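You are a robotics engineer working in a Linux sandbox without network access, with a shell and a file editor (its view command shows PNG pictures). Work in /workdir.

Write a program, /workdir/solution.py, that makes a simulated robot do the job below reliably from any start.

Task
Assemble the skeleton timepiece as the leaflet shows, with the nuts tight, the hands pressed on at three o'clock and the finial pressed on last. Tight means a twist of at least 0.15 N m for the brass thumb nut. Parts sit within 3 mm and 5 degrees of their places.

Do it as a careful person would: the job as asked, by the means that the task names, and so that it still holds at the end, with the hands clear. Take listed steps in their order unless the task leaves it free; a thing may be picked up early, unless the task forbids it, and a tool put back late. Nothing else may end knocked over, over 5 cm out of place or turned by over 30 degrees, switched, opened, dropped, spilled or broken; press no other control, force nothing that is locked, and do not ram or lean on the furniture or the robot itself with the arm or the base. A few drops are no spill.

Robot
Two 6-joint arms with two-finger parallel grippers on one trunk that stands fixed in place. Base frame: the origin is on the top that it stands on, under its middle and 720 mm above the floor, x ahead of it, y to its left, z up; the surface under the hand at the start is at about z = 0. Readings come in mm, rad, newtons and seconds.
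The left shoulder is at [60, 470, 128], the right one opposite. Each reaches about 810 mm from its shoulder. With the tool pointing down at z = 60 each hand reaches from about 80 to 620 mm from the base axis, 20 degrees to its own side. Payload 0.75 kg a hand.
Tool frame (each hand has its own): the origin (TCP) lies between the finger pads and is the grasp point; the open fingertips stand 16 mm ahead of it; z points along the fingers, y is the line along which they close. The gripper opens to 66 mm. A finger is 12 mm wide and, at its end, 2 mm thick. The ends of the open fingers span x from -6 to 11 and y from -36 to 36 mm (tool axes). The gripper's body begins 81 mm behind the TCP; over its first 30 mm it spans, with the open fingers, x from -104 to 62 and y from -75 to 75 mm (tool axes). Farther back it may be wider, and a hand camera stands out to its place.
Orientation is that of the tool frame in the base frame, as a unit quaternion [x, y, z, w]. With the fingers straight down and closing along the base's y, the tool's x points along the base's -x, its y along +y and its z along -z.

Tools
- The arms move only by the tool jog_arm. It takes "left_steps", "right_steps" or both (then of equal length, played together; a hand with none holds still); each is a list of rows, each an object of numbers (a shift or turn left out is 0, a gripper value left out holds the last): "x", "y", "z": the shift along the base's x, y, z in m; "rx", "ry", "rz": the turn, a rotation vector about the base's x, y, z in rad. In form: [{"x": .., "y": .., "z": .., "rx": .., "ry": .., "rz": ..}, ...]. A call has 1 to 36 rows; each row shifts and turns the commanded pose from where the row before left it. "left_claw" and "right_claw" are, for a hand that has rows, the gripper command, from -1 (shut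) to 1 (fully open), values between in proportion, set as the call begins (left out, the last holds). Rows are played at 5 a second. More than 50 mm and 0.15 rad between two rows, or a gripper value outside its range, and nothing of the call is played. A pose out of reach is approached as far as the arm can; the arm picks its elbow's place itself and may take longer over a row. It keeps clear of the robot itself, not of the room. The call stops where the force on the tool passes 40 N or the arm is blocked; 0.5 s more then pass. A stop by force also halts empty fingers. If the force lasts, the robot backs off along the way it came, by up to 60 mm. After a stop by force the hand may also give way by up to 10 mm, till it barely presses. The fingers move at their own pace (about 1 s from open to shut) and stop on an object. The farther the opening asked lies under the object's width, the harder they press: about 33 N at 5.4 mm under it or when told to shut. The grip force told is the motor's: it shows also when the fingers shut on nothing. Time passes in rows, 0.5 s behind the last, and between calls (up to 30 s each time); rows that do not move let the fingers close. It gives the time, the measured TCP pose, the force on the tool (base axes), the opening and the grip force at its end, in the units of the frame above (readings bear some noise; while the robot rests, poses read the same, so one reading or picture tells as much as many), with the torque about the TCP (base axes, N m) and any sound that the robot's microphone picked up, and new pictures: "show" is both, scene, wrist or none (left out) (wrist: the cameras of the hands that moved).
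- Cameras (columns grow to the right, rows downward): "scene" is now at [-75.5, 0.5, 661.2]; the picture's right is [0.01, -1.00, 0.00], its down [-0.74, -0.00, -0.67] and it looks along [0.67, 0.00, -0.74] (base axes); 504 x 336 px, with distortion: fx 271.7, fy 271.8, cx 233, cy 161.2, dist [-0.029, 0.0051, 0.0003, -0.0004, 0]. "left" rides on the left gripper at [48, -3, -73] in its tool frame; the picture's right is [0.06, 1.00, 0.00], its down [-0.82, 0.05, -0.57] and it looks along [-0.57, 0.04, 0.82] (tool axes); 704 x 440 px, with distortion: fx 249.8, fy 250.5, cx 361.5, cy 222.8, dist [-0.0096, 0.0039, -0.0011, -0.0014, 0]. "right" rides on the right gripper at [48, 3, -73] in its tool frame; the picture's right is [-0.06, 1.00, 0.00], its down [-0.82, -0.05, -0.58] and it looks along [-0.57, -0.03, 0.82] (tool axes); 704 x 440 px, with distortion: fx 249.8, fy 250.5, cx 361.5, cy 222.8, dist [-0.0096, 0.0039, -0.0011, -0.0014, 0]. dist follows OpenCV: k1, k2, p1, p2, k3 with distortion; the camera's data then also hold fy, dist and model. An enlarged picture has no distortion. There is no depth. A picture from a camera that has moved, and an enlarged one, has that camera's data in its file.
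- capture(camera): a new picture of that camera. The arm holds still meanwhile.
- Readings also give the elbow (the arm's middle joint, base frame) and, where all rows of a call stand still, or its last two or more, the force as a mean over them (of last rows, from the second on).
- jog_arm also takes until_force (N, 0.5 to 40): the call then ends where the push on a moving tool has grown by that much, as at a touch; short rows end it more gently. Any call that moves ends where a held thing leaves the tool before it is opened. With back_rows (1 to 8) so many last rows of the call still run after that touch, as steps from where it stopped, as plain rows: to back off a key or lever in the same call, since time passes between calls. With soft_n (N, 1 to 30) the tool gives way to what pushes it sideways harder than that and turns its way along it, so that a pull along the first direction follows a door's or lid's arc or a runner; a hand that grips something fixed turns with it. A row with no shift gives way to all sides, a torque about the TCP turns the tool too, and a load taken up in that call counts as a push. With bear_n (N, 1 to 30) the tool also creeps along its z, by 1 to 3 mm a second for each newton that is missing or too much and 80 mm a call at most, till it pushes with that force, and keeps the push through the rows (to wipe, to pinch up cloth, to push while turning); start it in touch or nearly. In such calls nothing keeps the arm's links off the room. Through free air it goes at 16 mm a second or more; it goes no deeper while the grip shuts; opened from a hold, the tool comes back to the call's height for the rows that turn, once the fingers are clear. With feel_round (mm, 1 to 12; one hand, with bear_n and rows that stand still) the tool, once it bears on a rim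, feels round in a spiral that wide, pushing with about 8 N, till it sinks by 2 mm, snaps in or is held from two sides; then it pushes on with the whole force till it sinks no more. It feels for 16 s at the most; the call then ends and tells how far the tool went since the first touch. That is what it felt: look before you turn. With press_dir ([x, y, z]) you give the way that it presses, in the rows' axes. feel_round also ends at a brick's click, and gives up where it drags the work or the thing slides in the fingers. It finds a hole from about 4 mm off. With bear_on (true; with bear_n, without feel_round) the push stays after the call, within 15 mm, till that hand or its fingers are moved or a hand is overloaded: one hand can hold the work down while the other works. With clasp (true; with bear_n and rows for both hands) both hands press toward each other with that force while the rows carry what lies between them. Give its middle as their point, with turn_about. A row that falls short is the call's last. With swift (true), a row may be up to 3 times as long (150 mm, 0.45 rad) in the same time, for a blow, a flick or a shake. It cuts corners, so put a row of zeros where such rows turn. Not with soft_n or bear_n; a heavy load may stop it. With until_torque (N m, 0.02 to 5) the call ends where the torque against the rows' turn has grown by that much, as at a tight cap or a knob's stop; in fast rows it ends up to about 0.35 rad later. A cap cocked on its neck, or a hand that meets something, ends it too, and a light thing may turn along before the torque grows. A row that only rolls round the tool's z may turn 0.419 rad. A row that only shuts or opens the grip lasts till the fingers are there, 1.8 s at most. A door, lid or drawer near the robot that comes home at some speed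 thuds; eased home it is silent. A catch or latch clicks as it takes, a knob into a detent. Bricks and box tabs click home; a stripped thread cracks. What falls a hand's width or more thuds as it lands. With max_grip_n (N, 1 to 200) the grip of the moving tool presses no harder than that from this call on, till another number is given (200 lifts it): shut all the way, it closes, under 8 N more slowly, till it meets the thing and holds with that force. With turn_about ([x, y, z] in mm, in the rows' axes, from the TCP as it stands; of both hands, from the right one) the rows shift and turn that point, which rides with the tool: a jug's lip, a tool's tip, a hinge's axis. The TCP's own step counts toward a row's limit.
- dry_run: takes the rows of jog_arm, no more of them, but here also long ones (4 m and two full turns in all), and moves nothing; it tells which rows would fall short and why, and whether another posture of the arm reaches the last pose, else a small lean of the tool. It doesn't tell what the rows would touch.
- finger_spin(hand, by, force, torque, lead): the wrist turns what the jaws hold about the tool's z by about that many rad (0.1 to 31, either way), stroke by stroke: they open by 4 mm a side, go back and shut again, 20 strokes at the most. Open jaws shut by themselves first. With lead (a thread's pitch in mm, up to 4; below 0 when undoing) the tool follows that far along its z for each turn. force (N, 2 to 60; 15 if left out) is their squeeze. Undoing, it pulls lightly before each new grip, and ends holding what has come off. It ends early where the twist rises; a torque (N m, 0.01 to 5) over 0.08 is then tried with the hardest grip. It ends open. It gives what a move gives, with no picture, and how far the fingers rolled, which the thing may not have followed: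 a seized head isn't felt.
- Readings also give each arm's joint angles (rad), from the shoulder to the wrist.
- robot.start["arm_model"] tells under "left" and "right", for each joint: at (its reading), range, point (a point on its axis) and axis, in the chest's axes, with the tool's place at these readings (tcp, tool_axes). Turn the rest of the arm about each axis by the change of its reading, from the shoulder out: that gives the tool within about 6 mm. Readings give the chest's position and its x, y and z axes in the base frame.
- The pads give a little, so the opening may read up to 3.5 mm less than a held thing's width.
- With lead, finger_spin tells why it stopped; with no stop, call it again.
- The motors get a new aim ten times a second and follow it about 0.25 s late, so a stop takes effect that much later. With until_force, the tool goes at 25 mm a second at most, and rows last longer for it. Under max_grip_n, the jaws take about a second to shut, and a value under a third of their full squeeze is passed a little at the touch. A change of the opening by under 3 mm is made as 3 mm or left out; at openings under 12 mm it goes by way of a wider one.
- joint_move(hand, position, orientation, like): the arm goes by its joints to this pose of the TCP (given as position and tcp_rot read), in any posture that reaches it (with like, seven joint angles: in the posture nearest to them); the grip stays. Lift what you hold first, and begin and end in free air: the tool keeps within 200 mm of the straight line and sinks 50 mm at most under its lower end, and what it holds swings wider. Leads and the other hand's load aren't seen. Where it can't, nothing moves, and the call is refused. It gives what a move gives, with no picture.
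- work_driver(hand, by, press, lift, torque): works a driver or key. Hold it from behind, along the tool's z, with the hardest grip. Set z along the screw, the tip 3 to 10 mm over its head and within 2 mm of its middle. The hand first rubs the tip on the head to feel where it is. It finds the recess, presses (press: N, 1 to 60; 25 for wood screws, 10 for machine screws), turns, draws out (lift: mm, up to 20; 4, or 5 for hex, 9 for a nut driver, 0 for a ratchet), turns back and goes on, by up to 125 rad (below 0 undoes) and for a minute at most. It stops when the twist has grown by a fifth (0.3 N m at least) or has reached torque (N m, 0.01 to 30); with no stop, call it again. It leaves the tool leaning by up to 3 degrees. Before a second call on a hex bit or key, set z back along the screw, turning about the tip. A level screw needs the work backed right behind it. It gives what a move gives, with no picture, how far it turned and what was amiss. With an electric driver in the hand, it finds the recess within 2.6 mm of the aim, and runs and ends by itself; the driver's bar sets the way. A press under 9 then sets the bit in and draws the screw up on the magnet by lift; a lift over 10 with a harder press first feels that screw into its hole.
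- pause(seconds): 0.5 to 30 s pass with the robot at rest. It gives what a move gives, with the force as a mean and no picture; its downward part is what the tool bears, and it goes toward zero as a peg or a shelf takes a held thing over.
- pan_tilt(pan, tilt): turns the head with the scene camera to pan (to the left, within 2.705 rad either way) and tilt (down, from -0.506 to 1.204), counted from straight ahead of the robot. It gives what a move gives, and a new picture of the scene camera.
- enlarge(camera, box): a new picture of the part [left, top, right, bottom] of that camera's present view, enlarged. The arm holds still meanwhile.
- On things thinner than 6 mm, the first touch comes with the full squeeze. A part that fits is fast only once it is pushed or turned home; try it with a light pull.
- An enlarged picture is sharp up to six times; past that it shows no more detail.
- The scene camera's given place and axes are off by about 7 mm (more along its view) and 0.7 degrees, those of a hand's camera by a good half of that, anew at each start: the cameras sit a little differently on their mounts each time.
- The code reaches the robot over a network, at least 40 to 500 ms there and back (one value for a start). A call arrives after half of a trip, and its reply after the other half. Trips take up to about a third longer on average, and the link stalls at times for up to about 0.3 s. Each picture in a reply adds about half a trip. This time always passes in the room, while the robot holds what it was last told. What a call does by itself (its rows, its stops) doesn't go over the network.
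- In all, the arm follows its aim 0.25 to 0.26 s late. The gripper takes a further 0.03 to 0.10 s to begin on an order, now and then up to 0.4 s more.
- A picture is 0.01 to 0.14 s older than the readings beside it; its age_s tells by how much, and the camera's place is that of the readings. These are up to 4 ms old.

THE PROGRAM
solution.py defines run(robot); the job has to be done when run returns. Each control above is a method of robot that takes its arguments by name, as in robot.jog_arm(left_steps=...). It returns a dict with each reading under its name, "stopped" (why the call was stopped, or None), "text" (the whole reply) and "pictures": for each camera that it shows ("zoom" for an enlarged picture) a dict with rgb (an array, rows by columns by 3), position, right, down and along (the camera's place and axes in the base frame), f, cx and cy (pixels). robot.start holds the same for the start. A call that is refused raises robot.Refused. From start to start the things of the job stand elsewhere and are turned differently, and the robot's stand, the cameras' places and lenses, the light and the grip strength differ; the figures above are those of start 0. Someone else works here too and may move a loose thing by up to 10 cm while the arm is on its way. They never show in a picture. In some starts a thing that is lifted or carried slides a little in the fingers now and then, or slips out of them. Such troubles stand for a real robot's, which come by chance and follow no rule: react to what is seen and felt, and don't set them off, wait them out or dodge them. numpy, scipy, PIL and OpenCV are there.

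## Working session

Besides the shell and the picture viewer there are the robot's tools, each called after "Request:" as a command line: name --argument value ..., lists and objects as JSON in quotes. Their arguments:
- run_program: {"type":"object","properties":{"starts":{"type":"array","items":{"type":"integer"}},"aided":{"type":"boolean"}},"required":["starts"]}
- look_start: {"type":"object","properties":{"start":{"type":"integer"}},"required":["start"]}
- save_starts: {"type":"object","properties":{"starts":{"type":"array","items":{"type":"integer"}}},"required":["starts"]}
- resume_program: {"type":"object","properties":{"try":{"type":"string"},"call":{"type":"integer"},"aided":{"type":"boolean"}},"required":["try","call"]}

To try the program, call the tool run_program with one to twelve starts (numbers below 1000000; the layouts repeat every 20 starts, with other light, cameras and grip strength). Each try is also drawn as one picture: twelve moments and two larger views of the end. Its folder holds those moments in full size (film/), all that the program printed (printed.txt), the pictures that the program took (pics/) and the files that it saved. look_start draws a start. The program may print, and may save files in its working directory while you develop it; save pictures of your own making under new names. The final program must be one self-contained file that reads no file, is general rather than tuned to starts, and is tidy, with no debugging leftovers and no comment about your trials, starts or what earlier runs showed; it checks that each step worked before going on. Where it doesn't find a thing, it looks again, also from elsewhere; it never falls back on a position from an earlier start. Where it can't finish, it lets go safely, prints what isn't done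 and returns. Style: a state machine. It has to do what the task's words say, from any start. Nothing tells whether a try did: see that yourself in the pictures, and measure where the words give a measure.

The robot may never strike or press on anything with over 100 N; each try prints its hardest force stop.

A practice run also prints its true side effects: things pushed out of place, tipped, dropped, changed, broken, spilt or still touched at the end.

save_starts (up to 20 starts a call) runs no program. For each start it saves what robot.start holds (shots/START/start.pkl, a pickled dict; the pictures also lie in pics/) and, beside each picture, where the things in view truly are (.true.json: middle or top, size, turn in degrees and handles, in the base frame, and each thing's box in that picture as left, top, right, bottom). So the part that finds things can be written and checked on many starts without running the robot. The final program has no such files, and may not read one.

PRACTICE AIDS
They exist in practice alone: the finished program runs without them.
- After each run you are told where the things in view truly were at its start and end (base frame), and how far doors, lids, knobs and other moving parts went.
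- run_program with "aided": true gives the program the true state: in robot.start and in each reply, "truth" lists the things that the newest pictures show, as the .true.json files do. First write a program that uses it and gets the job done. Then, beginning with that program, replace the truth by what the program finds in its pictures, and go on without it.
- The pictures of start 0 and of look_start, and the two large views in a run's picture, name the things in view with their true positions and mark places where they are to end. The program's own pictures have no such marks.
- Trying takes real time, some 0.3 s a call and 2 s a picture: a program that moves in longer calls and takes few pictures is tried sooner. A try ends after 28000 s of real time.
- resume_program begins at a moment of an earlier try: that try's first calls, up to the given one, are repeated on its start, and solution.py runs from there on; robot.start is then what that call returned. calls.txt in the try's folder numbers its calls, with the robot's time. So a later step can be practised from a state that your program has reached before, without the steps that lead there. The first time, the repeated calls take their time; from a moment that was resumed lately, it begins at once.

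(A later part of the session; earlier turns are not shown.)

```bash
cd /workdir; cat src/i_grasp.py src/h_scene.py src/g_plate.py
```

```text
# ------------------------------------------------------------ grasp planning

PAD = TIP - 4 * EZ
SPINS = np.array([turn(EZ * a) for a in rad(np.arange(0, 360, 11.25))])
# Round parts lie in the fingers like octagons: they stay as they are only at every fourth spin.
UNSTEADINESS = np.tile([12, 7, 0, 7], 8)
NEVER = 1000.0


class Hold:
    """A way of holding a part: the tool's pose in the part's frame, closing along y."""

    def __init__(self, kind, band, pitch, height, aside=0):
        radius, low, high = band
        self.pitch, self.width = pitch, 2 * radius
        self.opening, self.least = min(OPEN, self.width + 13), 0.92 * self.width - 3.5
        self.T = pose(EZ * height, tool_axes(0, pitch)) @ pose(-PAD - aside * EX)
        x, _, z = apply(inv(self.T), np.outer(np.arange(low + 0.25, high, 0.5), EZ)).T
        back = TIP[2] - z
        self.contact = 0.5 * ((back > 1) & (back < 24) & (x > -1 - 0.35 * back) & (x < 6 + 0.2 * back)).sum()
        self.cost = 12 * np.exp(-self.contact / 4) + 1.5 * abs(aside)
        self.others = [solid for solid in kind.solids if kind is not BRIDGE and (isinstance(solid, Slab) or solid.r0 > radius + 0.6)]

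    def spin_costs(self, kind):
        """What it costs, for each of the SPINS, that the shut fingers come near the rest of the part or may turn it."""
        if kind is BRIDGE:
            return np.where(SPINS[:, 1, 0] < -0.999, 0, NEVER)
        X = placed((SPINS if kind.keyed else SPINS[:1]) @ self.T, hand_points(self.width)[0])
        gap = np.minimum.reduce([solid.distance(X).min(-1) for solid in self.others] + [np.full(len(X), 9)])
        return np.where(gap < 1, NEVER, np.maximum(3.5 - gap, 0) ** 2) + UNSTEADINESS * kind.keyed


@lru_cache(None)
def holds(kind):
    """The ways of holding a kind of part. The smallest parts may also be held near the fingers' edge."""
    found = []
    for band in kind.bands:
        radius, low, high = band
        heights = np.linspace(low + 1, high - 1, int(np.clip((high - low) / 2.2, 4, 7)))
        asides = (0, -2.2, 2.2) if kind.height < 15 and radius < 7 else (0,)
        found += [Hold(kind, band, *way) for way in product(rad(np.arange(-170, 181, 10)), heights, asides)]
    return [hold for hold in found if hold.contact >= 3]


def placed(poses, X):
    return X @ np.swapaxes(poses[..., :3, :3], -1, -2) + poses[..., None, :3, 3]


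def pose_costs(arm, scene, poses, opening, lift, without):
    """How awkward and how cramped each pose of the tool is, coming down to it from `lift` mm above."""
    costs = np.full(len(poses), NEVER)
    lean = np.arccos(-np.clip(poses[:, 2, 2], -1, 1))
    leeway = np.minimum(arm.leeway(poses), arm.leeway(raised(poses, lift)))
    able = np.flatnonzero((lean < rad(62)) & (leeway > 0.08))
    if len(able):
        X, room = hand_points(opening)
        hand = placed(poses[able], X)
        tips = np.concatenate([hand[:, :36] + EZ * z for z in (10, 22, 36)], axis=1)
        gaps = np.minimum((scene.distances(hand, without) - room).min(2), scene.distances(tips, without).min(2))
        sure, possible = 0.25 * np.maximum(6 - gaps, 0) ** 2 + 8 * np.maximum(1 - gaps, 0)
        costs[able] = (sure + np.minimum(possible, 28) + 4 * lean[able] ** 2 + 30 * np.maximum(0.35 - leeway[able], 0) ** 2
                       + 0.15 * np.abs(arm.joints(poses[able])[:, 5]))
    return costs


class Move:
    """A planned move of one part: the tool's pose in the part's frame, and where the part is to go."""

    def __init__(self, cost, arm, part, hold=None, flip=None, grip=None, goal=None):
        self.cost, self.arm, self.part, self.hold, self.flip, self.grip, self.goal = cost, arm, part, hold, flip, grip, goal
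        self.final = False


class Planner:
    """Finds the best way for one arm to take up a part and to put it down elsewhere."""

    def __init__(self, arm, scene, part, T):
        self.arm, self.scene, self.part = arm, scene, part
        self.picks, kind = [], part.kind
        flips = [np.eye(4)] + [pose(2 * kind.centre, rot(EX * np.pi))] * kind.reversible
        for hold in holds(kind):
            for flip in flips:
                poses = T @ flip @ SPINS @ hold.T
                if poses[:, 2, 2].min() < -0.45:
                    costs = hold.cost + hold.spin_costs(kind) + 25 * poses[:, 2, 1] ** 2 * (abs(T[2, 2]) < 0.5)
                    for failed in scene.failed_grips:
                        costs += 30 * np.exp(-((poses - failed)[:, :3] ** 2).sum(1) @ [1.5, 1.5, 1.5, 1 / 600])
                    able = costs < NEVER
                    costs[able] += pose_costs(arm, scene, poses[able], hold.opening, 60, part)
                    if costs.min() < NEVER:
                        self.picks.append((hold, flip, costs))
        self.picks.sort(key=lambda pick: pick[2].min())

    def best(self, goals, lift, keyed, extra=0):
        """The best move to one of these poses of the part, each with an extra cost; if keyed, goal k goes with spin k."""
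        best = Move(NEVER, self.arm, self.part)
        for hold, flip, picks in self.picks:
            if picks.min() >= best.cost:
                break
            puts = extra + pose_costs(self.arm, self.scene, goals @ hold.T, min(OPEN, hold.width + 8), lift, self.part)
            i, j = ((picks + puts).argmin(),) * 2 if keyed else (picks.argmin(), puts.argmin())
            if picks[i] + puts[j] < best.cost:
                best = Move(picks[i] + puts[j], self.arm, self.part, hold, flip, SPINS[i] @ hold.T, goals[j] @ inv(SPINS[i]))
        return best

    def to_seat(self, step):
        """A clock hand is held with its pointer toward the camera, where the fingers don't hide it."""
        facing = -SPINS[:, 0, 0]
        unseen = np.where(facing > 0.6, 16 * (1 - facing), NEVER) * (step.kind in (HOUR, MINUTE))
        move = self.best(self.scene.plate.T @ step.seat @ SPINS, step.travel + step.mouth[2] + 20, step.kind.keyed, unseen)
        move.final = True
        return move


def lying(kind, place, tilt):
    """The poses, one for each of the SPINS, in which a part rests on a place at a tilt about its y."""
    R = rot(EY * tilt)
    return pose(place) @ SPINS @ pose(EZ * -((kind.corners - kind.centre) @ R[2]).min() - R @ kind.centre, R)


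def plan_move(arms, scene, part, step):
    """The best move for a part: to its seat, or to a free place from where that is easier."""
    planners = [Planner(arm, scene, part, part.T) for arm in arms]
    best = min((planner.to_seat(step) for planner in planners), key=lambda move: move.cost)
    if best.cost < 14 or part.kind is BRIDGE:
        return best
    kind, places, total = part.kind, scene.free_places(part), best.cost - 8
    relays = []
    for place in places:
        T = lying(kind, place, 0)[0] @ turn(rotvec(scene.plate.T @ step.seat))
        relays.append((min((planner.best(T @ SPINS, 30, kind.keyed) for planner in planners), key=lambda move: move.cost), T))
    for relay, T in sorted(relays, key=lambda item: item[0].cost):
        if relay.cost < total - 2:
            onward = min(Planner(arm, scene, part, T).to_seat(step).cost for arm in arms)
            if relay.cost + onward < total:
                best, total = relay, relay.cost + onward
    tilts = [tilt for tilt in kind.resting_tilts() if 0 < tilt < angle(part.T[:3, 2], EZ) - 0.4]
    if total > 60 and tilts and not kind.reversible:
        goals = np.concatenate([lying(kind, place, way * tilts[0]) for place in places for way in (1, -1)])
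        best = min([best] + [planner.best(goals, 30, False) for planner in planners], key=lambda move: move.cost)
    return best


# ------------------------------------------------------------------- scene

BENCH, BENCH_HALF, BENCH_DENSITY = np.array([400.0, 0, 12]), np.array([320, 560]), 0.7
CARRY_HEIGHT, MAT_BEVEL = 150, 2.5


def bench_plan(picture, mat):
    return Plan(picture, mat, BENCH, BENCH_HALF, BENCH_DENSITY)


def signed_distance(mask):
    out, within = (cv2.distanceTransform(m.astype(np.uint8), cv2.DIST_L2, 5) for m in (~mask, mask))
    return np.minimum(out, 1000) / BENCH_DENSITY - np.minimum(within, 1000) / BENCH_DENSITY


class Scene:
    """What is known to be on the bench: the plate, the parts, the mat, and low or bulky clutter."""

    def __init__(self):
        self.plate = Thing(PLATE, pose([400, 0, PLATE_LEVEL]))
        self.parts, self.failed_grips = [], []
        self.maps, self.mat_back = None, 525

    def things(self, without=None):
        return [thing for thing in [self.plate] + self.parts if thing is not without]

    def screens(self, point, reach, without=None):
        return [(thing.kind.solids, thing.T) for thing in self.things(without)
                if np.linalg.norm(thing.middle - point) < reach + thing.kind.radius]

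    def assembly(self):
        """The shape of the plate with what is mounted on it."""
        return PLATE_MARKS + [Mounted(part.kind.solids, inv(self.plate.T) @ part.T) for part in self.parts if part.mounted]

    def move_plate(self, T):
        shift = T @ inv(self.plate.T)
        for thing in [self.plate] + [part for part in self.parts if part.mounted]:
            thing.T = shift @ thing.T

    def accounts_for(self, picture, point):
        """Whether a known part is seen at a point."""
        return any(picture.covers(apply(part.T, part.kind.corners), point, 4) for part in self.parts)

    def map_clutter(self, views):
        """Marks what no view shows as ground and no known thing accounts for."""
        blue = ground = low = strange = False
        for picture, mat in views:
            plan = bench_plan(picture, mat)
            near, unknown = plan.within(430), ~plan.covered(self.things())
            blue, ground = blue | plan.blue & near, ground | (plan.ground > 0.7) & near
            low = low | (plan.small() > 0.5) & unknown & near
            strange = strange | (plan.strange() > 0.5) & unknown
        blue = cv2.morphologyEx(blue.astype(np.uint8), cv2.MORPH_OPEN, np.ones((15, 15), np.uint8))
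        mat = cv2.fillConvexPoly(np.zeros_like(blue), cv2.boxPoints(cv2.minAreaRect(cv2.findNonZero(blue))).astype(np.int32), 1)
        covered = np.zeros_like(blue)
        cv2.fillConvexPoly(covered, cv2.convexHull(self.cells(apply(self.plate.T, PLATE.corners))), 1)
        masks = mat > 0, low & ~ground, bulky(strange & ~ground & (covered == 0), BENCH_DENSITY)
        self.maps = np.dstack([signed_distance(mask) for mask in masks]) - [MAT_BEVEL, 0, 0]
        self.mat_back = plan.points[mat > 0][:, 0].max()

    @staticmethod
    def cells(X):
        cells = (np.clip(X[..., :2] - BENCH[:2], -BENCH_HALF, BENCH_HALF - 3) + BENCH_HALF) * BENCH_DENSITY
        return np.round(cells).astype(np.int32)

    def aside(self, X):
        """How far points are, seen from above, from the mat, from low clutter and from bulky things."""
        if self.maps is None:
            return np.zeros(len(X)), np.full(len(X), 100.0), self.mat_back + 10 - X[:, 0]
        cells = self.cells(X)
        return self.maps[cells[:, 1], cells[:, 0]].T

    def free_places(self, part):
        """The roomiest level place for a part in each of some stretches of the bench."""
        X = np.array([[x, y, 35.0] for x in range(170, 500, 10) for y in range(-300, 300, 10)])
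        mat, low, bulk = self.aside(X)
        gaps = [thing.kind.distance(apply(inv(thing.T), X - EZ * 15)) for thing in self.things(part)]
        room = np.minimum.reduce(gaps + [low + 8, bulk - 20, np.abs(mat) + 14]) - min(part.kind.radius, 30)
        X[:, 2], merit = np.where(mat < 0, MAT, TABLE), np.minimum(room, 30) - 0.02 * np.abs(X[:, 0] - 300) - 5 * (mat > 0)
        stretches = [np.flatnonzero((X[:, 1] >= y) & (X[:, 1] < y + 120) & (room > 10)) for y in range(-300, 300, 120)]
        return [X[stretch[merit[stretch].argmax()]] for stretch in stretches if len(stretch)]

    def distances(self, X, without=None):
        """How far each point is from everything (up to 25 mm), and how far from bulky things if they stand upright.

        Bulky things rise behind the mat at least as steeply as the leaflet. Height over the mat
        or the table counts for more than other distances, as it is known better.
        """
        flat = X.reshape(-1, 3)
        z, (mat, low, bulk) = flat[:, 2], self.aside(flat)
        d = np.minimum.reduce([2.4 * (z - TABLE), outside(mat, 2.4 * (z - MAT), -999, 0), outside(low, z, -99, 24),
                               np.maximum(bulk - 8, 0.57 * z - 0.82 * (flat[:, 0] - self.mat_back - 8))])
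        for thing in self.things(without):
            corners = apply(thing.T, thing.kind.corners)
            near = np.flatnonzero(z < corners[:, 2].max() + 25)
            near = near[((flat[near, :2] > corners.min(0)[:2] - 25) & (flat[near, :2] < corners.max(0)[:2] + 25)).all(1)]
            d[near] = np.minimum(d[near], thing.kind.distance(apply(inv(thing.T), flat[near])))
        return np.stack([np.minimum(d, 25), outside(bulk - 8, z, -99, 93)]).reshape(2, *X.shape[:-1])


@lru_cache(64)
def hand_points(opening):
    """Points on the fingers and the gripper's body (tool frame), and the extra room that each needs."""
    points, room = [], []
    for back in (0, 3, 7, 12, 18, 25, 33, 42, 52, 62):
        for side in (-1, 1):
            a, b, c, d = finger_section(back, opening, side)
            rim = [a, b, c, d, (a + c) / 2, (b + d) / 2] + [(a + b) / 2, (c + d) / 2, (3 * b + d) / 4, (b + 3 * d) / 4] * (back > 20)
            points += rim
            room += [0.06 * back] * len(rim)
    body = [(x, y, -81) for x in np.linspace(-104, 62, 10) for y in np.linspace(-75, 75, 9)]
    body += [(x, y, z) for z in (-100, -125) for x in (-104, 70) for y in np.linspace(-75, 75, 9)]
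    body += [(x, y, -68) for x in (38, 62) for y in (-22, 0, 22)]
    return np.vstack([points, body]), np.r_[room, [9] * len(body)]


# ------------------------------------------------- the plate and calibration

PLATE_MARKS = PLATE_BODY[1:] + PLATE_POSTS


def seek_plate(picture, mat, shape, near, reach):
    """Looks for the plate in a wide picture, within reach of a pose; gives its fit or None."""
    plan, T = Plan(picture, mat, near[:3, 3], reach + 190, 0.35), near
    for reach, step in (reach, 0.12), (20, 0.03):
        area, T = max((plan.match(PLATE, T @ turn(EZ * k * step), reach) for k in range(-4, 5)), key=lambda m: m[0])
    if area < 9000:
        return None
    scale = picture.scale(T[:3, 3])
    reaches = np.round(np.array([12, 12, 9, 6, 4, 3]) * scale) + 1
    fit = fit_edges([picture], PLATE_BODY[:1], T, np.zeros(3), stiffness(0.05, 15), reaches)
    guesses = [fit.T @ pose(shift) for shift in np.vstack([np.zeros(3), 5 * np.eye(3), -5 * np.eye(3)])]
    fit = max((fit_edges([picture], PLATE_BODY[:1] + shape, T, np.zeros(3), stiffness(0.05, 10), (6, 5, 4, 3, 3, 2)) for T in guesses),
              key=lambda fit: fit.support)
    return fit if fit.support > 0.6 else None


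class Tracker:
    """Follows the plate, with what is mounted on it, through one arm's pictures taken near one post."""

    def __init__(self, arm, shape, T, tip):
        self.arm, self.shape, self.T, self.tip = arm, shape, T, tip
        self.doubt, self.tool = np.linalg.inv(stiffness(0.02, 4)), None

    def update(self, picture, screens):
        tool = self.arm.tool()
        gone = 0 if self.tool is None else np.linalg.norm((tool - self.tool)[:3, 3]) + 60 * np.linalg.norm(rotvec(tool @ inv(self.tool)))
        doubt = self.doubt + np.linalg.inv(stiffness(0.004, 0.5 + 0.025 * gone))
        reach = min(3 * np.sqrt(doubt.diagonal()[3:].max()), 12)
        away = unit(apply(self.T, self.tip) - picture.eye)
        guesses = [pose(away * depth) @ self.T for depth in (np.arange(-7, 8, 3.5) if reach > 6 else [0])]
        fit = seek_edges(picture, self.shape, guesses, self.tip, np.linalg.inv(doubt), reach, screens, 3, self.T)
        trace('plate', fit.support, fit.count, apply(fit.T, self.tip) - apply(self.T, self.tip), np.degrees(rotvec(fit.T))) if fit.support < 0.6 or np.abs(apply(fit.T, self.tip) - apply(self.T, self.tip)).max() > 0.8 else 0; mark((PLATE, fit.T))  #dev
        if fit.support > 0.42:
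            self.T, self.tool, self.doubt = fit.T, tool, np.linalg.inv(np.linalg.inv(doubt) + fit.information / 3)
        return fit.support > 0.42


class Calibration:
    """Learns the arms' errors and the plate's place from views of the plate (a Kalman filter)."""

    def __init__(self, arms):
        self.arms = arms
        self.x = np.zeros(3 + 12 * len(arms))
        self.P = np.diag(np.r_[500, 500, 1, np.tile([0.03, 0.02, 0.02, 0.05, 0.03, 0.05] + [0.007] * 3 + [1.2] * 3, len(arms))] ** 2)

    @staticmethod
    def plate_at(x):
        return pose([x[0], x[1], PLATE_LEVEL], rot(EZ * x[2]))

    def forget_plate(self):
        self.P[:3], self.P[:, :3] = 0, 0
        self.P[:3, :3] = np.diag([500.0, 500, 1]) ** 2

    def share(self, arm):
        first = 3 + 12 * self.arms.index(arm)
        return slice(first, first + 12)

    def learn(self, arm, fit):
        """Takes in a fit of the plate in the arm's latest picture; gives the plate's pose."""
        seen, pivot, own = inv(arm.camera()) @ fit.T, apply(inv(fit.T), fit.pivot), self.share(arm)

        def misfit(x):
            T, plate = arm.camera(x[own]) @ seen, self.plate_at(x)
            return np.r_[rotvec(T[:3, :3] @ plate[:3, :3].T), apply(T, pivot) - apply(plate, pivot)]

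        x = self.x
        for _ in range(4):
            r = misfit(x)
            H = np.stack([(misfit(x + 1e-5 * e) - r) / 1e-5 for e in np.eye(len(x))], 1)
            jitter = H[:, own][:, :6] * [0.002, 0.002, 0.002, 0.004, 0.003, 0.008]
            noise = 2 * np.linalg.inv(fit.information + stiffness(1, 300)) + jitter @ jitter.T
            gain = self.P @ H.T @ np.linalg.inv(H @ self.P @ H.T + noise)
            x = self.x - gain @ (r + H @ (self.x - x))
        self.x, self.P = x, self.P - gain @ H @ self.P
        for each in self.arms:
            each.errors = x[self.share(each)]
        return self.plate_at(x)
```

```bash
cd /workdir; cat src/j_scout.py src/e_search.py
```

```text
# ------------------------------------------------------- getting about, looking

# Views of the plate for the left arm (mirrored for the right): place on the plate, distance, bearing, lean.
PLATE_VIEWS = [((0, 0), 330, 0, 10), ((0, 60), 230, -50, 15), ((0, 0), 250, -70, 30), ((0, -30), 200, -20, 35),
               ((0, 60), 280, -150, 0), ((0, 40), 330, 40, 5), ((-20, 30), 170, -60, 25), ((0, 30), 260, -10, 15),
               ((0, 20), 300, -40, 5), ((0, 50), 220, 20, 20)]
CELLS = [(200, 130), (350, 130), (500, 130), (500, 380), (350, 380), (200, 380)]


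class Scout:
    """Moves the arms about above the bench, and keeps the scene up to date with their cameras."""

    def __init__(self, robot):
        self.arms = [Arm(robot, "left"), Arm(robot, "right")]
        self.calibration = Calibration(self.arms)
        self.scene = Scene()
        self.false_leads = []

    @staticmethod
    def rest(arm):
        point = arm.shoulder * [1, 0.85, 0] + [220, 0, 260]
        T = pose(point, tool_axes(arm.bearing(point), 0))
        if np.linalg.norm(arm.tool()[:3, 3] - point) > 40:
            arm.travel(T)

    def travel(self, arm, T, opening=None):
        """Takes one arm to a pose, with the other out of its way."""
        self.rest(self.arms[1 - self.arms.index(arm)])
        arm.travel(T, opening)

    def nearest_arm(self, point):
        return min(self.arms, key=lambda arm: np.linalg.norm(arm.shoulder - point))

    def view(self, arm, point, distance, bearing=0.0, lean=0.1, slant=0.17):
        """Takes the camera to where it sees a point, as nearly in the wanted way as it can."""
        X, room = hand_points(OPEN)
        ways = [(abs(extra) + 0.3 * pull + farther / 150, farther, pull, extra)
                for extra in rad(np.arange(-10, 50, 5)) for pull in (0, 0.3, 0.6, 1) for farther in (0, 20, 45, 80)]
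        for _, farther, pull, extra in sorted(ways):
            T = arm.viewpoint(point, distance + farther, bearing + pull * wrap(arm.bearing(point) - bearing), lean + extra, slant)
            hand = apply(T, X)
            if arm.leeway(T) > 0.15 and hand[:, 2].min() > CARRY_HEIGHT and (self.scene.distances(hand) - room).min() > 10:
                self.travel(arm, T, OPEN)
                return True
        return False

    # The plate

    def sight_plate(self, arm, view, reach):
        """Looks at the plate in one way, and learns from it if it shows well."""
        (x, y), distance, bearing, lean = view
        if not self.view(arm, apply(self.scene.plate.T, [x, -arm.sign * y, 20]), distance, -arm.sign * rad(bearing), rad(lean)):
            return False
        shape = self.scene.assembly()
        fit = seek_plate(arm.picture(), arm.mat, shape, self.scene.plate.T, reach)
        if fit is None:
            return False
        picture = arm.picture(apply(fit.T, PLATE.corners))
        fit = fit_edges([picture], shape, fit.T, np.zeros(3), stiffness(0.02, 5), (6, 4, 3, 2, 2))
        if fit.support < 0.7:
            return False
        self.scene.move_plate(self.calibration.learn(arm, fit))
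        return True

    def calibrate(self, arm):
        arm.find_mount()
        good = 0
        for view in PLATE_VIEWS:
            good += self.sight_plate(arm, view, 40 if good else 150)
            if good == 6:
                break
        if good < 3:
            raise Mishap("the plate was not made out")
        arm.gauge_friction()

    def locate_plate(self):
        """Finds the plate anew, in case it was moved."""
        self.calibration.forget_plate()
        seen = 0
        for view, arm in product(PLATE_VIEWS[:4], self.arms):
            seen += self.sight_plate(arm, view, 30 if seen else 120)
            if seen == 2:
                return
        raise Mishap("the plate was not made out")

    # The parts

    def missing(self, kinds):
        """Those of the kinds of which fewer parts are known than the leaflet needs."""
        known = [part.kind for part in self.scene.parts]
        return [kind for kind in kinds if known.count(kind) < sum(step.kind is kind for step in LEAFLET)]

    def accept(self, guess):
        """Notes a guessed part, unless its place is taken, it has twice proved false there, or all of its kind are mounted."""
        kind, middle = guess.kind, apply(guess.T, guess.kind.centre)
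        taken = any(np.linalg.norm(middle - part.middle) < 9 for part in self.scene.parts)
        failures = sum(part.kind is kind and np.linalg.norm(middle - part.middle) < 9 for part in self.false_leads)
        mounted = sum(part.kind is kind and part.mounted for part in self.scene.parts)
        if taken or failures > 1 or mounted == sum(step.kind is kind for step in LEAFLET):
            return False
        self.scene.parts.append(Thing(kind, guess.T))
        return True

    def examine(self, spots, wanted, bearing):
        """Looks closely at spots (each with the picture that showed it); gives the looks that left doubt."""
        doubts, tried = [], []
        for seen_in, point in spots:
            near = [other for other in tried if np.linalg.norm(point - other) < 12]
            near += [doubt for doubt in doubts if np.linalg.norm(point - doubt.point) < 24]
            arm = self.nearest_arm(point)
            if near or self.scene.accounts_for(seen_in, point) or not set(self.missing(wanted)) - {BRIDGE}:
                continue
            tried.append(point)
            if self.view(arm, point, 220, bearing, slant=0.45):
                sighting = Sighting(arm.picture(point + ring(52, 0, 8)), arm.mat, point)
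                while not self.scene.accounts_for(sighting.picture, point):
                    guess = sighting.identify(KINDS, self.scene.things(), False)
                    if not (guess and guess.trust > 0.66 and self.accept(guess)):
                        doubts.append(sighting)
                        break
        return doubts

    def resolve(self, doubts, wanted):
        """Tries the missing kinds, in any posture, on close looks that showed no part standing flat."""
        weak = []
        for sighting in doubts:
            kinds = [kind for kind in self.missing(wanted) if kind is not BRIDGE]
            if kinds and not self.scene.accounts_for(sighting.picture, sighting.point):
                guess = sighting.identify(kinds, self.scene.things(), True)
                if guess and guess.trust > 0.55 and not (guess.trust > 0.7 and self.accept(guess)):
                    weak.append(guess)
        for guess in sorted(weak, key=lambda guess: -guess.trust):
            if self.missing([guess.kind]):
                self.accept(guess)

    def sweep(self, points, wanted, bearing=0.0):
        """Looks down on these points, then closely at what stands out there; gives the wide pictures."""
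        views, doubts, faint = [], [], []
        for arm in self.arms:
            spots = []
            for point in points:
                if self.nearest_arm(point) is arm and self.view(arm, point, 330, bearing):
                    picture = arm.picture()
                    views.append((picture, arm.mat))
                    if BRIDGE in self.missing(wanted):
                        fit = seek_bridge(picture, arm.mat, pose(point), 200, self.scene.things())
                        if fit and fit.support > 0.6:
                            self.scene.parts.append(Thing(BRIDGE, fit.T))
                    spots += [(strength, picture, picture.on_level(picture.project(spot), 24)[0])
                              for spot, strength in bench_plan(picture, arm.mat).spots(self.scene.things(), 385)]
            doubts += self.examine([spot[1:] for spot in spots if spot[0] > 0.6], wanted, bearing)
            faint += [spot for spot in spots if spot[0] <= 0.6]
        self.resolve(doubts, wanted)
        faint = [spot[1:] for spot in sorted(faint, key=lambda spot: -spot[0]) if not self.scene.accounts_for(*spot[1:])]
        self.resolve(self.examine(faint[:6], wanted, bearing), wanted)
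        return views

    def survey(self, wanted, bearing=0.0):
        points = [np.array([x, side * y, 20.0]) for side in (1, -1) for x, y in CELLS]
        self.scene.map_clutter(self.sweep(points, wanted, bearing))


# ----------------------------------------------------------- finding things

def ramp(x, zero, one):
    return np.clip((x - zero) / (one - zero), 0, 1)


def grown(mask, radius):
    return cv2.distanceTransform((mask == 0).astype(np.uint8), cv2.DIST_L2, 5) <= radius


def bulky(mask, density):
    """The parts of a mask that are far larger than any part of the timepiece."""
    return grown(~grown(~mask, 38 * density), 40 * density) & mask


def mat_colour(picture):
    """The colour of the blue mat in a picture, or None if too little of it shows."""
    rgb = picture.rgb[::4, ::4].reshape(-1, 3).astype(float)
    blue = (rgb[:, 2] > 1.2 * rgb[:, 0]) & (rgb[:, 2] > 0.97 * rgb[:, 1]) & (rgb[:, 1] > 55)
    return np.median(rgb[blue], axis=0) if blue.mean() > 0.04 else None


class Plan:
    """A picture laid out on a level round a point, each cell rated as brass, steel, dark or ground."""

    def __init__(self, picture, mat, centre, half, density):
        self.picture, self.level, self.density = picture, centre[2], density
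        self.origin = centre[:2] - half
        x, y = np.meshgrid(*[np.arange(low, high, 1 / density) for low, high in zip(self.origin, centre[:2] + half)])
        self.points = np.dstack([x, y, np.full(x.shape, self.level)]).astype(np.float32)
        uv = picture.project(self.points)
        self.seen = picture.shows(uv, 0)
        blur = max(0.5 * picture.f[0] / (picture.eye[2] - self.level) / density, 0.5)
        rgb = picture.sample(cv2.GaussianBlur(picture.rgb.astype(np.float32), (0, 0), blur), uv)
        r, g, b = np.moveaxis(np.log((rgb + 6) / np.float32(mat + 6)), 2, 0)
        red, yellow = ramp(r - g, 0.06, 0.18), ramp(r - b, 0.78, 1.05)
        dark = ramp(r, -0.8, -1.15) * (1 - red * yellow)
        share = np.dstack([red * yellow, red * (1 - yellow) * (1 - dark), dark, (1 - red) * (1 - dark)])
        self.ground = share[..., GROUND] * self.seen
        self.blue = (self.ground > 0.7) & (b - g > -0.25)
        self.worth = (share - 0.4 * share[..., GROUND:] - np.float32([0.3, 0.1, 0.3, 0.35])) * self.seen[..., None]

    def cells(self, X):
        eye = self.picture.eye
        X = eye + (X - eye) * ((self.level - eye[2]) / np.minimum(X[:, 2:] - eye[2], -20))
        return (X[:, :2] - self.origin) * self.density

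    def stamp(self, kind, T):
        """A painting of a part at pose T with ground round it, and the cell where its corner lies."""
        eye, border = apply(inv(T), self.picture.eye), int(np.ceil((1.5 + 0.08 * kind.radius) * self.density))
        cells = self.cells(apply(T, kind.corners))
        corner = np.floor(cells.min(0)).astype(int) - border
        image = np.zeros(tuple((np.ceil(cells.max(0)).astype(int) - corner + border + 1)[::-1]) + (4,), np.float32)

        def outline(X):
            return cv2.convexHull(np.round((self.cells(apply(T, X)) - corner) * 8).astype(np.int32))

        for solid, corners in sorted(kind.painted, key=lambda item: -abs(eye[2] - (item[0].z0 + item[0].z1) / 2)):
            outlines = [outline(corners)]
            if solid.bore:
                outlines.append(outline(ring(solid.bore, solid.z1 if eye[2] > solid.z0 else solid.z0, 16)))
            cv2.fillPoly(image, outlines, tuple(np.eye(4)[solid.colour]), shift=3)
            if 0 < solid.bore < 5:
                cv2.fillConvexPoly(image, outlines[1], (0, 0.3, 0.7, 0), shift=3)
        body = image.sum(2)
        image[..., GROUND] = cv2.dilate(body, np.ones((2 * border + 1,) * 2, np.uint8)) - body
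        return image, corner

    def match(self, kind, T, reach):
        """Slides a part's painting by up to `reach` mm; gives the area that it explains (mm2) and its pose."""
        stamp, corner = self.stamp(kind, T)
        n = int(np.ceil(reach * self.density))
        shift = np.float32([[1, 0, n - corner[0]], [0, 1, n - corner[1]]])
        window = cv2.warpAffine(self.worth, shift, (stamp.shape[1] + 2 * n, stamp.shape[0] + 2 * n), flags=cv2.INTER_NEAREST)
        _, best, _, place = cv2.minMaxLoc(cv2.matchTemplate(window, stamp, cv2.TM_CCORR))
        height = self.picture.eye[2]
        nearness = (height - apply(T, kind.centre)[2]) / (height - self.level)
        return best / self.density ** 2, pose(np.r_[(np.array(place) - n) / self.density * nearness, 0]) @ T

    def most(self, kind, T):
        """The area that a part's painting at pose T could explain at best."""
        return (self.stamp(kind, T)[0] @ [0.7, 0.9, 0.7, 0.25]).sum() / self.density ** 2

    def level_at(self, point):
        """The height of what lies round a point: the mat, the table, or something between."""
        near = (np.linalg.norm(self.points[..., :2] - point[:2], axis=2) < 32) & (self.ground > 0.7)
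        return MAT * (self.blue[near].sum() + 1) / (near.sum() + 1)

    def covered(self, things, margin=4):
        """The cells that these things cover in this view."""
        mask = np.zeros(self.seen.shape, np.uint8)
        for thing in things:
            for corners in thing.kind.lumps:
                cv2.fillConvexPoly(mask, cv2.convexHull(np.round(self.cells(apply(thing.T, corners))).astype(np.int32)), 1)
        return grown(mask, margin * self.density)

    def strange(self):
        """How surely each cell shows something other than ground."""
        return (ramp(self.ground, 0.7, 0.3) * self.seen).astype(np.float32)

    def small(self):
        """The same, without bulky things and long straight ones."""
        strange, length = self.strange(), int(85 * self.density) | 1
        closed = cv2.morphologyEx(strange, cv2.MORPH_CLOSE, np.ones((3, 3), np.uint8))
        slight = ~bulky((closed > 0.5) | ~self.seen, self.density)
        straight = [cv2.morphologyEx(closed * slight, cv2.MORPH_OPEN, np.ones(shape, np.uint8)) for shape in ((1, length), (length, 1))]
        return np.maximum(strange - cv2.dilate(np.maximum(*straight), np.ones((3, 3), np.uint8)), 0) * slight

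    def within(self, reach):
        return np.linalg.norm(self.points - self.picture.eye, axis=2) < reach

    def spots(self, things, reach):
        """Points near the middle of the view where something small and unknown stands out, and how much."""
        small = self.small() * ~self.covered(things)
        fine, broad = (cv2.GaussianBlur(small, (0, 0), width * self.density) for width in (4, 12))
        merit = (fine + 0.5 * broad) * self.within(reach) * (fine > 0.3)
        while merit.max() > 0:
            best = np.unravel_index(merit.argmax(), merit.shape)
            yield self.points[best].astype(float), float(fine[best])
            cv2.circle(merit, (int(best[1]), int(best[0])), int(24 * self.density), 0, -1)


def postures(kind, tilts):
    """Rotations of a part, spread over these tilts."""
    spins = np.arange(0, 2 * np.pi, np.pi / 4 if np.sin(max(tilts)) > 0.01 else np.pi / 12) if kind.keyed and kind is not DIAL else [0]
    for tilt in tilts:
        if tilt <= np.pi / 2 + 0.01 or not kind.reversible:
            for way in np.linspace(0, 2 * np.pi, max(1, round((32 if len(tilts) == 1 else 16) * np.sin(tilt))), endpoint=False):
                for spin in spins:
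                    yield rot(tilt * np.array([np.cos(way), np.sin(way), 0])) @ rot(EZ * spin)


def resting(kind, R, eye, point, level):
    """The pose of a part, turned by R, that touches a level and has its middle on the ray from the eye to a point."""
    height = level - ((kind.corners - kind.centre) @ R[2]).min()
    middle = eye + (point - eye) * (height - eye[2]) / (point[2] - eye[2])
    return pose(middle - R @ kind.centre, R)


def best_matches(plan, kind, point, tilts, reach, count):
    """The poses in which a part, lying about a point, best explains the colours there, each after its merit."""
    level = plan.level_at(point)

    def attempt(R, near, reach):
        return plan.match(kind, resting(kind, R, plan.picture.eye, near, level), reach)

    matches = []
    for area, T in sorted((attempt(R, point, reach) for R in postures(kind, tilts)), key=lambda match: -match[0]):
        if len(matches) < count and all(angle(T[:3, 2], other[:3, 2]) > 0.6 for _, other in matches):
            matches.append((area, T))
    for step in (0.2, 0.1, 0.05) * (len(tilts) > 1):
        for i, (_, T) in enumerate(matches):
            turns = np.vstack([np.zeros(3), T[:3, :3].T[:2 + kind.keyed], -T[:3, :3].T[:2 + kind.keyed]]) * step
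            matches[i] = max((attempt(rot(v) @ T[:3, :3], apply(T, kind.centre), 3) for v in turns), key=lambda match: match[0])
    return matches


def refine(picture, kind, T, screens=(), reach=2.5, tilt=0.08, depth=5, enough=0.0):
    """Fits a part's edges, starting from a pose that may be some mm and degrees off."""
    middle, (x, y, z) = apply(T, kind.centre), T[:3, :3].T
    away = unit(middle - picture.eye)
    axes = [tilt * x, tilt * y] * (tilt > 0.03) + [0.09 * z] * (kind.keyed and kind is not DIAL)
    turns = [np.zeros(3)] + axes + [-v for v in axes]
    guesses = [moved(T, np.r_[v, d * away], middle) for v in turns for d in (-depth, 0, depth)]
    prior = stiffness([tilt + 0.005, tilt + 0.005, 0.1], 4, T[:3, :3])
    return seek_edges(picture, kind.solids, guesses, kind.centre, prior, reach, screens, enough=enough)


def turn_dial(picture, kind, T):
    """A dial's pose turned so that its x points at the red numeral, if that shows. Other parts are left as they are."""
    if kind is not DIAL:
        return T
    X = np.stack([ring(r, DIAL.height, 720) for r in np.arange(14, 25.1, 0.5)])
    uv = picture.project(apply(T, X))
    rgb, seen = picture.sample(picture.rgb.astype(np.float32), uv) + 10, picture.shows(uv)
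    red, light = np.log(rgb[..., 0] / rgb[..., 1]), rgb[..., 0] / np.median(rgb[..., 0])
    ink = ramp(red - np.median(red), 0.2, 0.45) * seen * (light > 0.45)
    toward = np.tensordot(ink, unit(X[..., :2]), 2)
    if np.linalg.norm(toward) < max(36, 0.7 * ink.sum()):
        return T
    strokes = cv2.morphologyEx(np.tile(light[-6:], 3), cv2.MORPH_BLACKHAT, np.ones((1, 15), np.uint8))[:, 720:1440]
    strokes = cv2.GaussianBlur(np.tile((strokes * seen[-6:]).mean(0), 3)[None].astype(np.float32), (0, 0), 1.5)[0, 720:1440]
    near = int(round(np.degrees(heading(toward)) * 2)) + np.arange(-14, 15)
    ticks = [60 * hour for hour in range(12) if hour % 3]
    return T @ turn(EZ * rad(near[strokes[(near[:, None] + ticks) % 720].sum(1).argmax()] / 2))


class Guess:
    """A part that may lie in a picture, with how well its edges and its colours agree."""

    def __init__(self, plan, kind, T, screens, tilt):
        fit = refine(plan.picture, kind, T, screens, tilt=tilt)
        for wider in (0.25, 0.15) * (tilt > 0):
            if 0.4 < fit.support / kind.plainness < 0.8:
                fit = max(fit, refine(plan.picture, kind, fit.T, screens, tilt=wider), key=lambda fit: fit.support)
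        self.kind, self.T = kind, turn_dial(plan.picture, kind, fit.T)
        area = plan.match(kind, fit.T, 1)[0]
        lowest = apply(fit.T, kind.corners)[:, 2].min()
        likeness = np.sqrt(ramp(area / plan.most(kind, fit.T) / kind.vividness, 0.4, 0.9))
        plausible = likeness * (TABLE - 9 < lowest < MAT + 12)
        self.trust = fit.support / kind.plainness * plausible * (1 if tilt == 0 and fit.T[2, 2] > 0 else 0.85)
        self.merit = self.trust ** 6 * area
        if kind.radius < 20 or abs(fit.T[2, 2]) > 0.998:
            level = MAT if lowest + plan.level_at(fit.pivot) > MAT + TABLE else TABLE
            self.T = resting(kind, self.T[:3, :3], plan.picture.eye, fit.pivot, level)


class Sighting:
    """A close picture of a point where a part may lie."""

    def __init__(self, picture, mat, point):
        self.picture, self.mat, self.point = picture, mat, point

    def identify(self, kinds, others, tipped):
        """The best guess at which of these kinds of part it is, standing flat or (if `tipped`) lying anyhow."""
        plan = Plan(self.picture, self.mat, self.point, 75, 1.25)
        others = [thing for thing in others if np.linalg.norm(thing.middle - self.point) < 70 + thing.kind.radius]
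        plan.worth[plan.covered(others, 0)] *= 0.2
        screens = [(thing.kind.solids, thing.T) for thing in others]
        matches = []
        for kind in kinds:
            reach = min(30, 10 + kind.radius)
            ways = [([0], 1, 0)] + [([np.pi], 1, 0)] * (kind is NUT or tipped and kind is not BELL and not kind.reversible)
            if kind is BELL:
                ways.append((rad([0, 20]), 1, 0.08))
            elif tipped:
                ways += [([0], 1, 0.25), (rad([90]), 1, 0.08), (rad(np.arange(20, 161, 20)), 3, 0.08)]
            for tilts, count, leeway in ways:
                for area, T in best_matches(plan, kind, self.point, tilts, reach, count):
                    likeness = area / plan.most(kind, T) / kind.vividness
                    if likeness > 0.5:
                        matches.append((min(likeness, 1.2) * np.sqrt(area), kind, T, leeway))
        matches.sort(key=lambda match: -match[0])
        guesses = [Guess(plan, kind, T, screens, leeway) for _, kind, T, leeway in matches[:12 if tipped else 7]]
        best = max(guesses, key=lambda guess: guess.merit, default=None)
        return best and max((guess for guess in guesses if guess.kind is best.kind), key=lambda guess: guess.trust)


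def seek_bridge(picture, mat, near, reach, others):
    """Looks for the bridge in a wide picture; gives its fit or None."""
    plan, T = Plan(picture, mat, near[:3, 3], reach + 140, 0.4), near
    plan.worth[plan.covered(others)] = 0
    for reach, turns in (reach, np.arange(-1.56, 1.57, 0.06)), (8, np.arange(-0.04, 0.05, 0.01)):
        area, T = max((plan.match(BRIDGE, T @ turn(EZ * a), reach) for a in turns), key=lambda match: match[0])
    if area < 2000:
        return None
    return max((fit_edges([picture], BRIDGE.solids, T @ turn(EZ * a), BRIDGE.centre, stiffness(0.02, 8), (5, 4, 3, 2, 2))
                for a in (0, np.pi)), key=lambda fit: fit.support)
```

```bash
cd /workdir; ls runs | tail -12; grep -n "" runs/035_start3/trace.txt | sed -n 1,200p | cut -c1-190 | grep -v " plate \| held " | tail -120
```

```text
026_start3
027_start3
028_start3
029_start3
030_start3
031_start3
032_start3
033_start3
034_start3
035_start3
036_start3
037_start3
26:#541 offset [4. 2.1 11.1] tilt [-2.6 0.4 -1.1] [12.2 19.5 3.6]
27:#543 offset [0.3 1. 8.5] tilt [0.6 -0.1 0.1] [10.9 17.8 2.8]
28:#545 offset [0.4 -0.7 6.8] tilt [0.4 -0.1 0.1] [10.9 15. 2.1]
29:#547 offset [0.1 -0.5 6.1] tilt [0.5 -0.2 0.3] [2.7 3.5 0.7]
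30:#549 offset [-0.8 -0.6 -2.4] tilt [-0.2 0.5 0.3] [-8.4 -13.6 -2.6]
31:#549 stir
32:#551 offset [0.2 1.1 -7.6] tilt [-0.1 0.3 0.3] [4.1 6.2 3.8]
34:#553 offset [0.2 0.8 -25.8] tilt [0.1 -0.1 -0.2] [11.8 16.4 0.9]
35:#555 offset [0. 0.9 -34.1] tilt [0.2 -0.1 -0. ] [7.3 10.5 6.1]
37:#559 check 0.84 [0.5 1.6 -2. ] [-0.1 0.5 -0.6] [([396.0, 38.0, 92.0], -90.0, 0)]
38:#560 == hour hand right relay cost 4.90 pitch 0 h 9.00
39:#563 find 0.85 [367.9 -213.1 10.1] [-0.6 0.2 1.3] 0.24
40:#565 find 0.85 [368. -213.1 10.2] [0.1 0. 0.1] 0.49
41:#573 shut 10.50 12.40 [0.7 -0.7 0.6] [-3.8 -2.2 -0.5]
42:#584 == hour hand right final cost 9.22 pitch 20 h 9.00
43:#587 find 0.89 [300.3 -9.2 9. ] [0.3 0.8 -1. ] 0.10
44:#589 find 0.84 [300.3 -9.2 9.2] [0. 0. 0.1] 0.07
45:#592 shut 10.50 12.40 [-1.3 0.4 -1.2] [-3.7 -7.2 0.2]
47:#597 offset [-2.1 3.8 18.8] tilt [-1. -0.2 -0.7] [-10.3 -16.8 -5.6]
49:#599 offset [0.9 -0.2 6.3] tilt [0.1 -0.3 0.1] [9.7 17. 3.2]
50:#601 offset [-0.2 0.1 6.1] tilt [-0.1 -0.1 0.1] [1.1 1.3 -1.7]
51:#603 offset [0.5 -0.4 -3. ] tilt [-0.5 -1. -0.1] [-9.5 -14. -1.8]
52:#603 stir
53:#605 offset [0.1 1.8 -11.2] tilt [-0.9 -1.4 0.1] [-0.6 0.6 0.2]
54:#607 offset [0.3 0.9 -16.4] tilt [0.3 0.4 0.1] [12.3 18.4 2.1]
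55:#608 check 0.74 [-0.7 0.2 11.4] [0.4 0.4 0.1] [([396.0, 32.0, 117.0], -90.0, 1)]
56:#610 offset [-0. 1.1 -23.2] tilt [0.3 0.2 0.4] [-0.3 0. 2. ]
57:#611 check 0.79 [-1.1 -0.1 3.6] [0.2 0.1 0.7] [([395.0, 32.0, 109.0], -90.0, 1)]
58:#613 offset [0.3 1.2 -24.9] tilt [0.3 0.1 0.4] [-2.2 -2.6 2.3]
59:#614 push 3 sunk 3.00 force [-1.8 -1.9 3.7] [([396.0, 32.0, 105.0], -90.0, 1)]
60:#615 check 0.83 [-0.7 0.3 -0.2] [0. 0. 0.7] [([396.0, 32.0, 105.0], -90.0, 1)]
61:#616 push 6 sunk 3.31 force [6.2 9.2 11.5] [([396.0, 32.0, 105.0], -90.0, 1)]
62:#617 check 0.82 [-0.9 0.6 -0.4] [0.2 0. 0.5] [([396.0, 32.0, 105.0], -90.0, 1)]
63:#618 push 9 sunk 3.27 force [-3.3 -4.5 6.2] [([396.0, 32.0, 105.0], -90.0, 1)]
64:#619 check 0.80 [-0.6 0.4 -0.3] [0.2 -0.1 0.8] [([396.0, 32.0, 105.0], -90.0, 1)]
65:#620 push 12 sunk 3.29 force [-0.3 1. 10. ] [([396.0, 32.0, 105.0], -90.0, 1)]
66:#621 check 0.86 [-0.6 0.4 -0.5] [0.1 -0.1 0.8] [([396.0, 32.0, 105.0], -90.0, 1)]
67:#622 sound ['heard: snap'] {'heard': 'snap'}
68:#622 push 15 sunk 4.35 force [2.5 5.7 14.2] [([396.0, 32.0, 104.0], -90.0, 0)]
70:#626 check 0.84 [-0.6 0.2 -0.2] [0.1 -0.1 0.5] [([396.0, 32.0, 104.0], -90.0, 0)]
71:#627 == minute hand right relay cost 45.26 pitch 0 h 9.00
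72:#630 find 0.81 [508.9 -396.9 1.4] [-1.5 -0.5 1.2] 0.35
73:#632 find 0.78 [509.1 -397. 1.1] [0.2 -0.1 -0.3] 0.51
74:#636 shut 10.80 12.40 [-0.3 0.7 0.2] [-3. -1. -0.3]
76:#647 == minute hand right final cost 8.40 pitch -30 h 9.00
77:#650 find 0.88 [267.4 -219.9 9.4] [-2.6 0.1 -0.6] 0.35
78:#652 find 0.90 [267.9 -220. 9.5] [0.5 -0.1 0.1] 0.30
79:#656 shut 10.50 12.40 [-0.8 -0.5 0.4] [-0.9 -2.8 0.6]
83:#661 offset [0.9 1.6 24.8] tilt [0.7 0.3 0.3] [-0.9 -3. -5.3]
85:#663 offset [1.3 1.2 10.7] tilt [1.2 0.3 0. ] [5.9 10.4 3.5]
86:#665 offset [0.4 -1.9 8.5] tilt [-0.6 0.2 0.7] [-2.2 -4.2 -0.9]
87:#667 offset [0.4 0.7 8.8] tilt [-0.2 -0.1 0.7] [-1.6 -3.6 0.3]
88:#669 offset [0. -0.2 8.4] tilt [-0.6 0.1 0.4] [-0.8 -3.3 -0.4]
89:#671 offset [-0.4 -0.2 -14.9] tilt [-2.3 1.3 0.2] [-5.8 -14.4 -2.2]
90:#673 offset [0.4 0.7 -16.5] tilt [-0.3 -0. 0.1] [5.8 12.3 3.5]
91:#674 check 0.92 [0.3 0.8 1.3] [-0.2 -0. 0.1] [([406.0, 38.0, 115.0], -90.0, 1)]
92:#678 check 0.92 [-0.4 0.2 0.9] [-0.2 0. 0.6] [([405.0, 38.0, 115.0], -89.0, 0)]
93:#682 find 0.94 [401.8 39.1 108.7] [-0.2 -0.4 0.1] 0.26
94:#684 find 0.90 [402.1 39.3 109.2] [0.3 0.2 0.4] 0.23
95:#690 push 3 sunk 0.47 force [0.2 -0.3 6.1] [([406.0, 38.0, 116.0], -91.0, 7)]
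96:#691 push 6 sunk 1.26 force [2.3 3.1 10.6] [([406.0, 37.0, 116.0], -92.0, 7)]
97:#692 push 9 sunk 1.45 force [3.6 4.5 13.6] [([406.0, 37.0, 116.0], -92.0, 7)]
98:#693 push 12 sunk 1.51 force [7. 8. 16.9] [([406.0, 37.0, 116.0], -93.0, 7)]
99:#694 sound ['heard: snap'] {'heard': 'snap'}
100:#694 push 15 sunk 3.50 force [4.6 5.8 21. ] [([406.0, 37.0, 115.0], -94.0, 4)]
102:#700 check 0.87 [-0.6 0. 1.2] [0.1 0.3 -3.6] [([406.0, 37.0, 114.0], -94.0, 0)]
103:#701 == finial right final cost 4.82 pitch 20 h 5.67
104:#704 find 0.90 [489.3 -322.1 11.5] [0.2 -0.9 -0.1] 0.12
105:#706 find 0.83 [489.2 -322.5 11.8] [-0.1 -0.5 0.3] 0.19
106:#709 shut 11.90 13.00 [-1. 0.7 -0.3] [-1.6 -0.3 2.6]
109:#714 offset [4.3 -1. 20.8] tilt [-0.5 0.9 -0.7] [12.5 19. 4.7]
110:#716 offset [-1.7 0.7 8.3] tilt [-0.2 -0.1 0.5] [10.7 18.7 2.9]
111:#718 offset [-4.8 2.4 8.7] tilt [0.7 -0.2 1. ] [-5.1 -10.2 -5. ]
112:#720 offset [-2.9 2.2 6.3] tilt [0.4 -0.3 0.8] [-8.7 -13.3 -4.6]
113:#722 offset [-2. 3.7 1. ] tilt [0.4 0.3 0.5] [-8.6 -12.7 1.3]
114:#722 blocked; bias [-0.6 -0.8 1. ]
115:#724 offset [-2.6 2.6 6. ] tilt [0.4 0.2 0.5] [5.5 8.1 -0.4]
116:#726 offset [0.5 -0.5 6.4] tilt [-0.4 -0.1 -0.5] [-2.4 -3.9 -3.1]
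117:#728 offset [0.7 0.2 7. ] tilt [-0.5 -0.1 -0.5] [3.4 5.1 0.4]
118:#730 offset [-0.2 0.7 7.2] tilt [-0.2 -0.1 -0.5] [5.3 7.7 1.9]
119:#732 offset [-0.5 0.3 -5.4] tilt [-0.7 1.3 -0.6] [-1.6 -4.4 2.4]
120:#734 offset [-0.4 -0.1 -5.3] tilt [0.2 -0.5 -0.3] [10.9 18.3 2.8]
121:#738 check 0.81 [-0.8 -0.1 3.3] [-0.4 0.2 0. ] []
122:#742 find 0.82 [403.2 38.4 121.7] [0.4 0.6 0. ] 0.58
123:#744 find 0.75 [402.9 37.8 121.4] [-0.3 -0.6 -0.3] 0.65
124:#756 push 3 sunk 3.72 force [-3.3 -5.3 1.8] []
125:#757 push 6 sunk 4.10 force [-3.1 -2. 6.5] []
126:#758 push 9 sunk 4.84 force [-0.8 0. 10.7] []
127:#759 push 12 sunk 4.84 force [5. 7.4 16.1] []
128:#760 push 15 sunk 4.69 force [-4.6 -7.4 12. ] []
129:#761 push 18 sunk 4.72 force [-5.5 -8.1 14.2] []
130:#762 push 21 sunk 4.47 force [-2.5 -4.1 17.7] []
131:#763 push 24 sunk 4.60 force [-1. -2.3 22.1] []
132:#764 push 27 sunk 4.60 force [-4.4 -8.1 22.9] []
134:#770 check 0.73 [-0.6 0.4 3.2] [-0.1 -0.3 0. ] []
135:#774 find 0.82 [403. 38.3 121.3] [-0.7 -0.1 1.5] 0.42
136:#776 find 0.76 [402.6 37.6 121.4] [-0.5 -0.7 0.1] 0.51
137:#786 push 3 sunk 3.01 force [1.3 0.8 4.3] []
138:#787 push 6 sunk 3.99 force [-7.2 -13.6 2.4] []
139:#788 push 9 sunk 3.97 force [2.5 3.4 11.4] []
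140:#789 push 12 sunk 4.10 force [-2.9 -6.8 10.2] []
141:#790 push 15 sunk 4.08 force [5.7 9.6 18.8] []
142:#791 push 18 sunk 4.06 force [-2.3 -4.2 16.4] []
143:#792 push 21 sunk 4.05 force [5.3 7.6 22.8] []
144:#793 push 24 sunk 3.95 force [-1. -2.3 21.8] []
145:#794 push 27 sunk 3.95 force [11.8 17.8 32.3] []
147:#800 check 0.73 [-0.5 0.7 3.2] [0. -0.3 0. ] []
148:#804 find 0.85 [402.8 38.4 121.4] [-0.5 -0.2 1.9] 0.41
149:#806 find 0.77 [402.5 38. 121.2] [-0.3 -0.4 -0.2] 0.54
150:#818 push 3 sunk 1.33 force [-4.4 -7.4 2.3] []
151:#819 push 6 sunk 1.50 force [1.4 1.6 8.3] []
152:#820 push 9 sunk 2.27 force [5.3 8.9 14.3] []
153:#821 push 12 sunk 2.09 force [-5.2 -7.4 10. ] []
154:#822 push 15 sunk 2.15 force [2.3 3.7 16. ] []
155:#823 push 18 sunk 2.27 force [7.9 12.2 22.2] []
156:#824 push 21 sunk 2.27 force [8.6 14.3 25.5] []
157:#825 push 24 sunk 1.99 force [-5.2 -9.8 18.2] []
158:#826 !! stopped jog_arm stopped in row 1 (right hand): the force on the tool passed its limit at 40 N (the readings are from after the stop); the commanded pose is now the me
159:#826 !! step 15, tamp: stopped in row 1 (right hand): the force on the tool passed its limit at 40 N (the readings are from after the stop); the commanded pose is now the measured one
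160:#826 !! calls 826 pictures 92 robot time 1085.80 wall 1386 cpu 111
```

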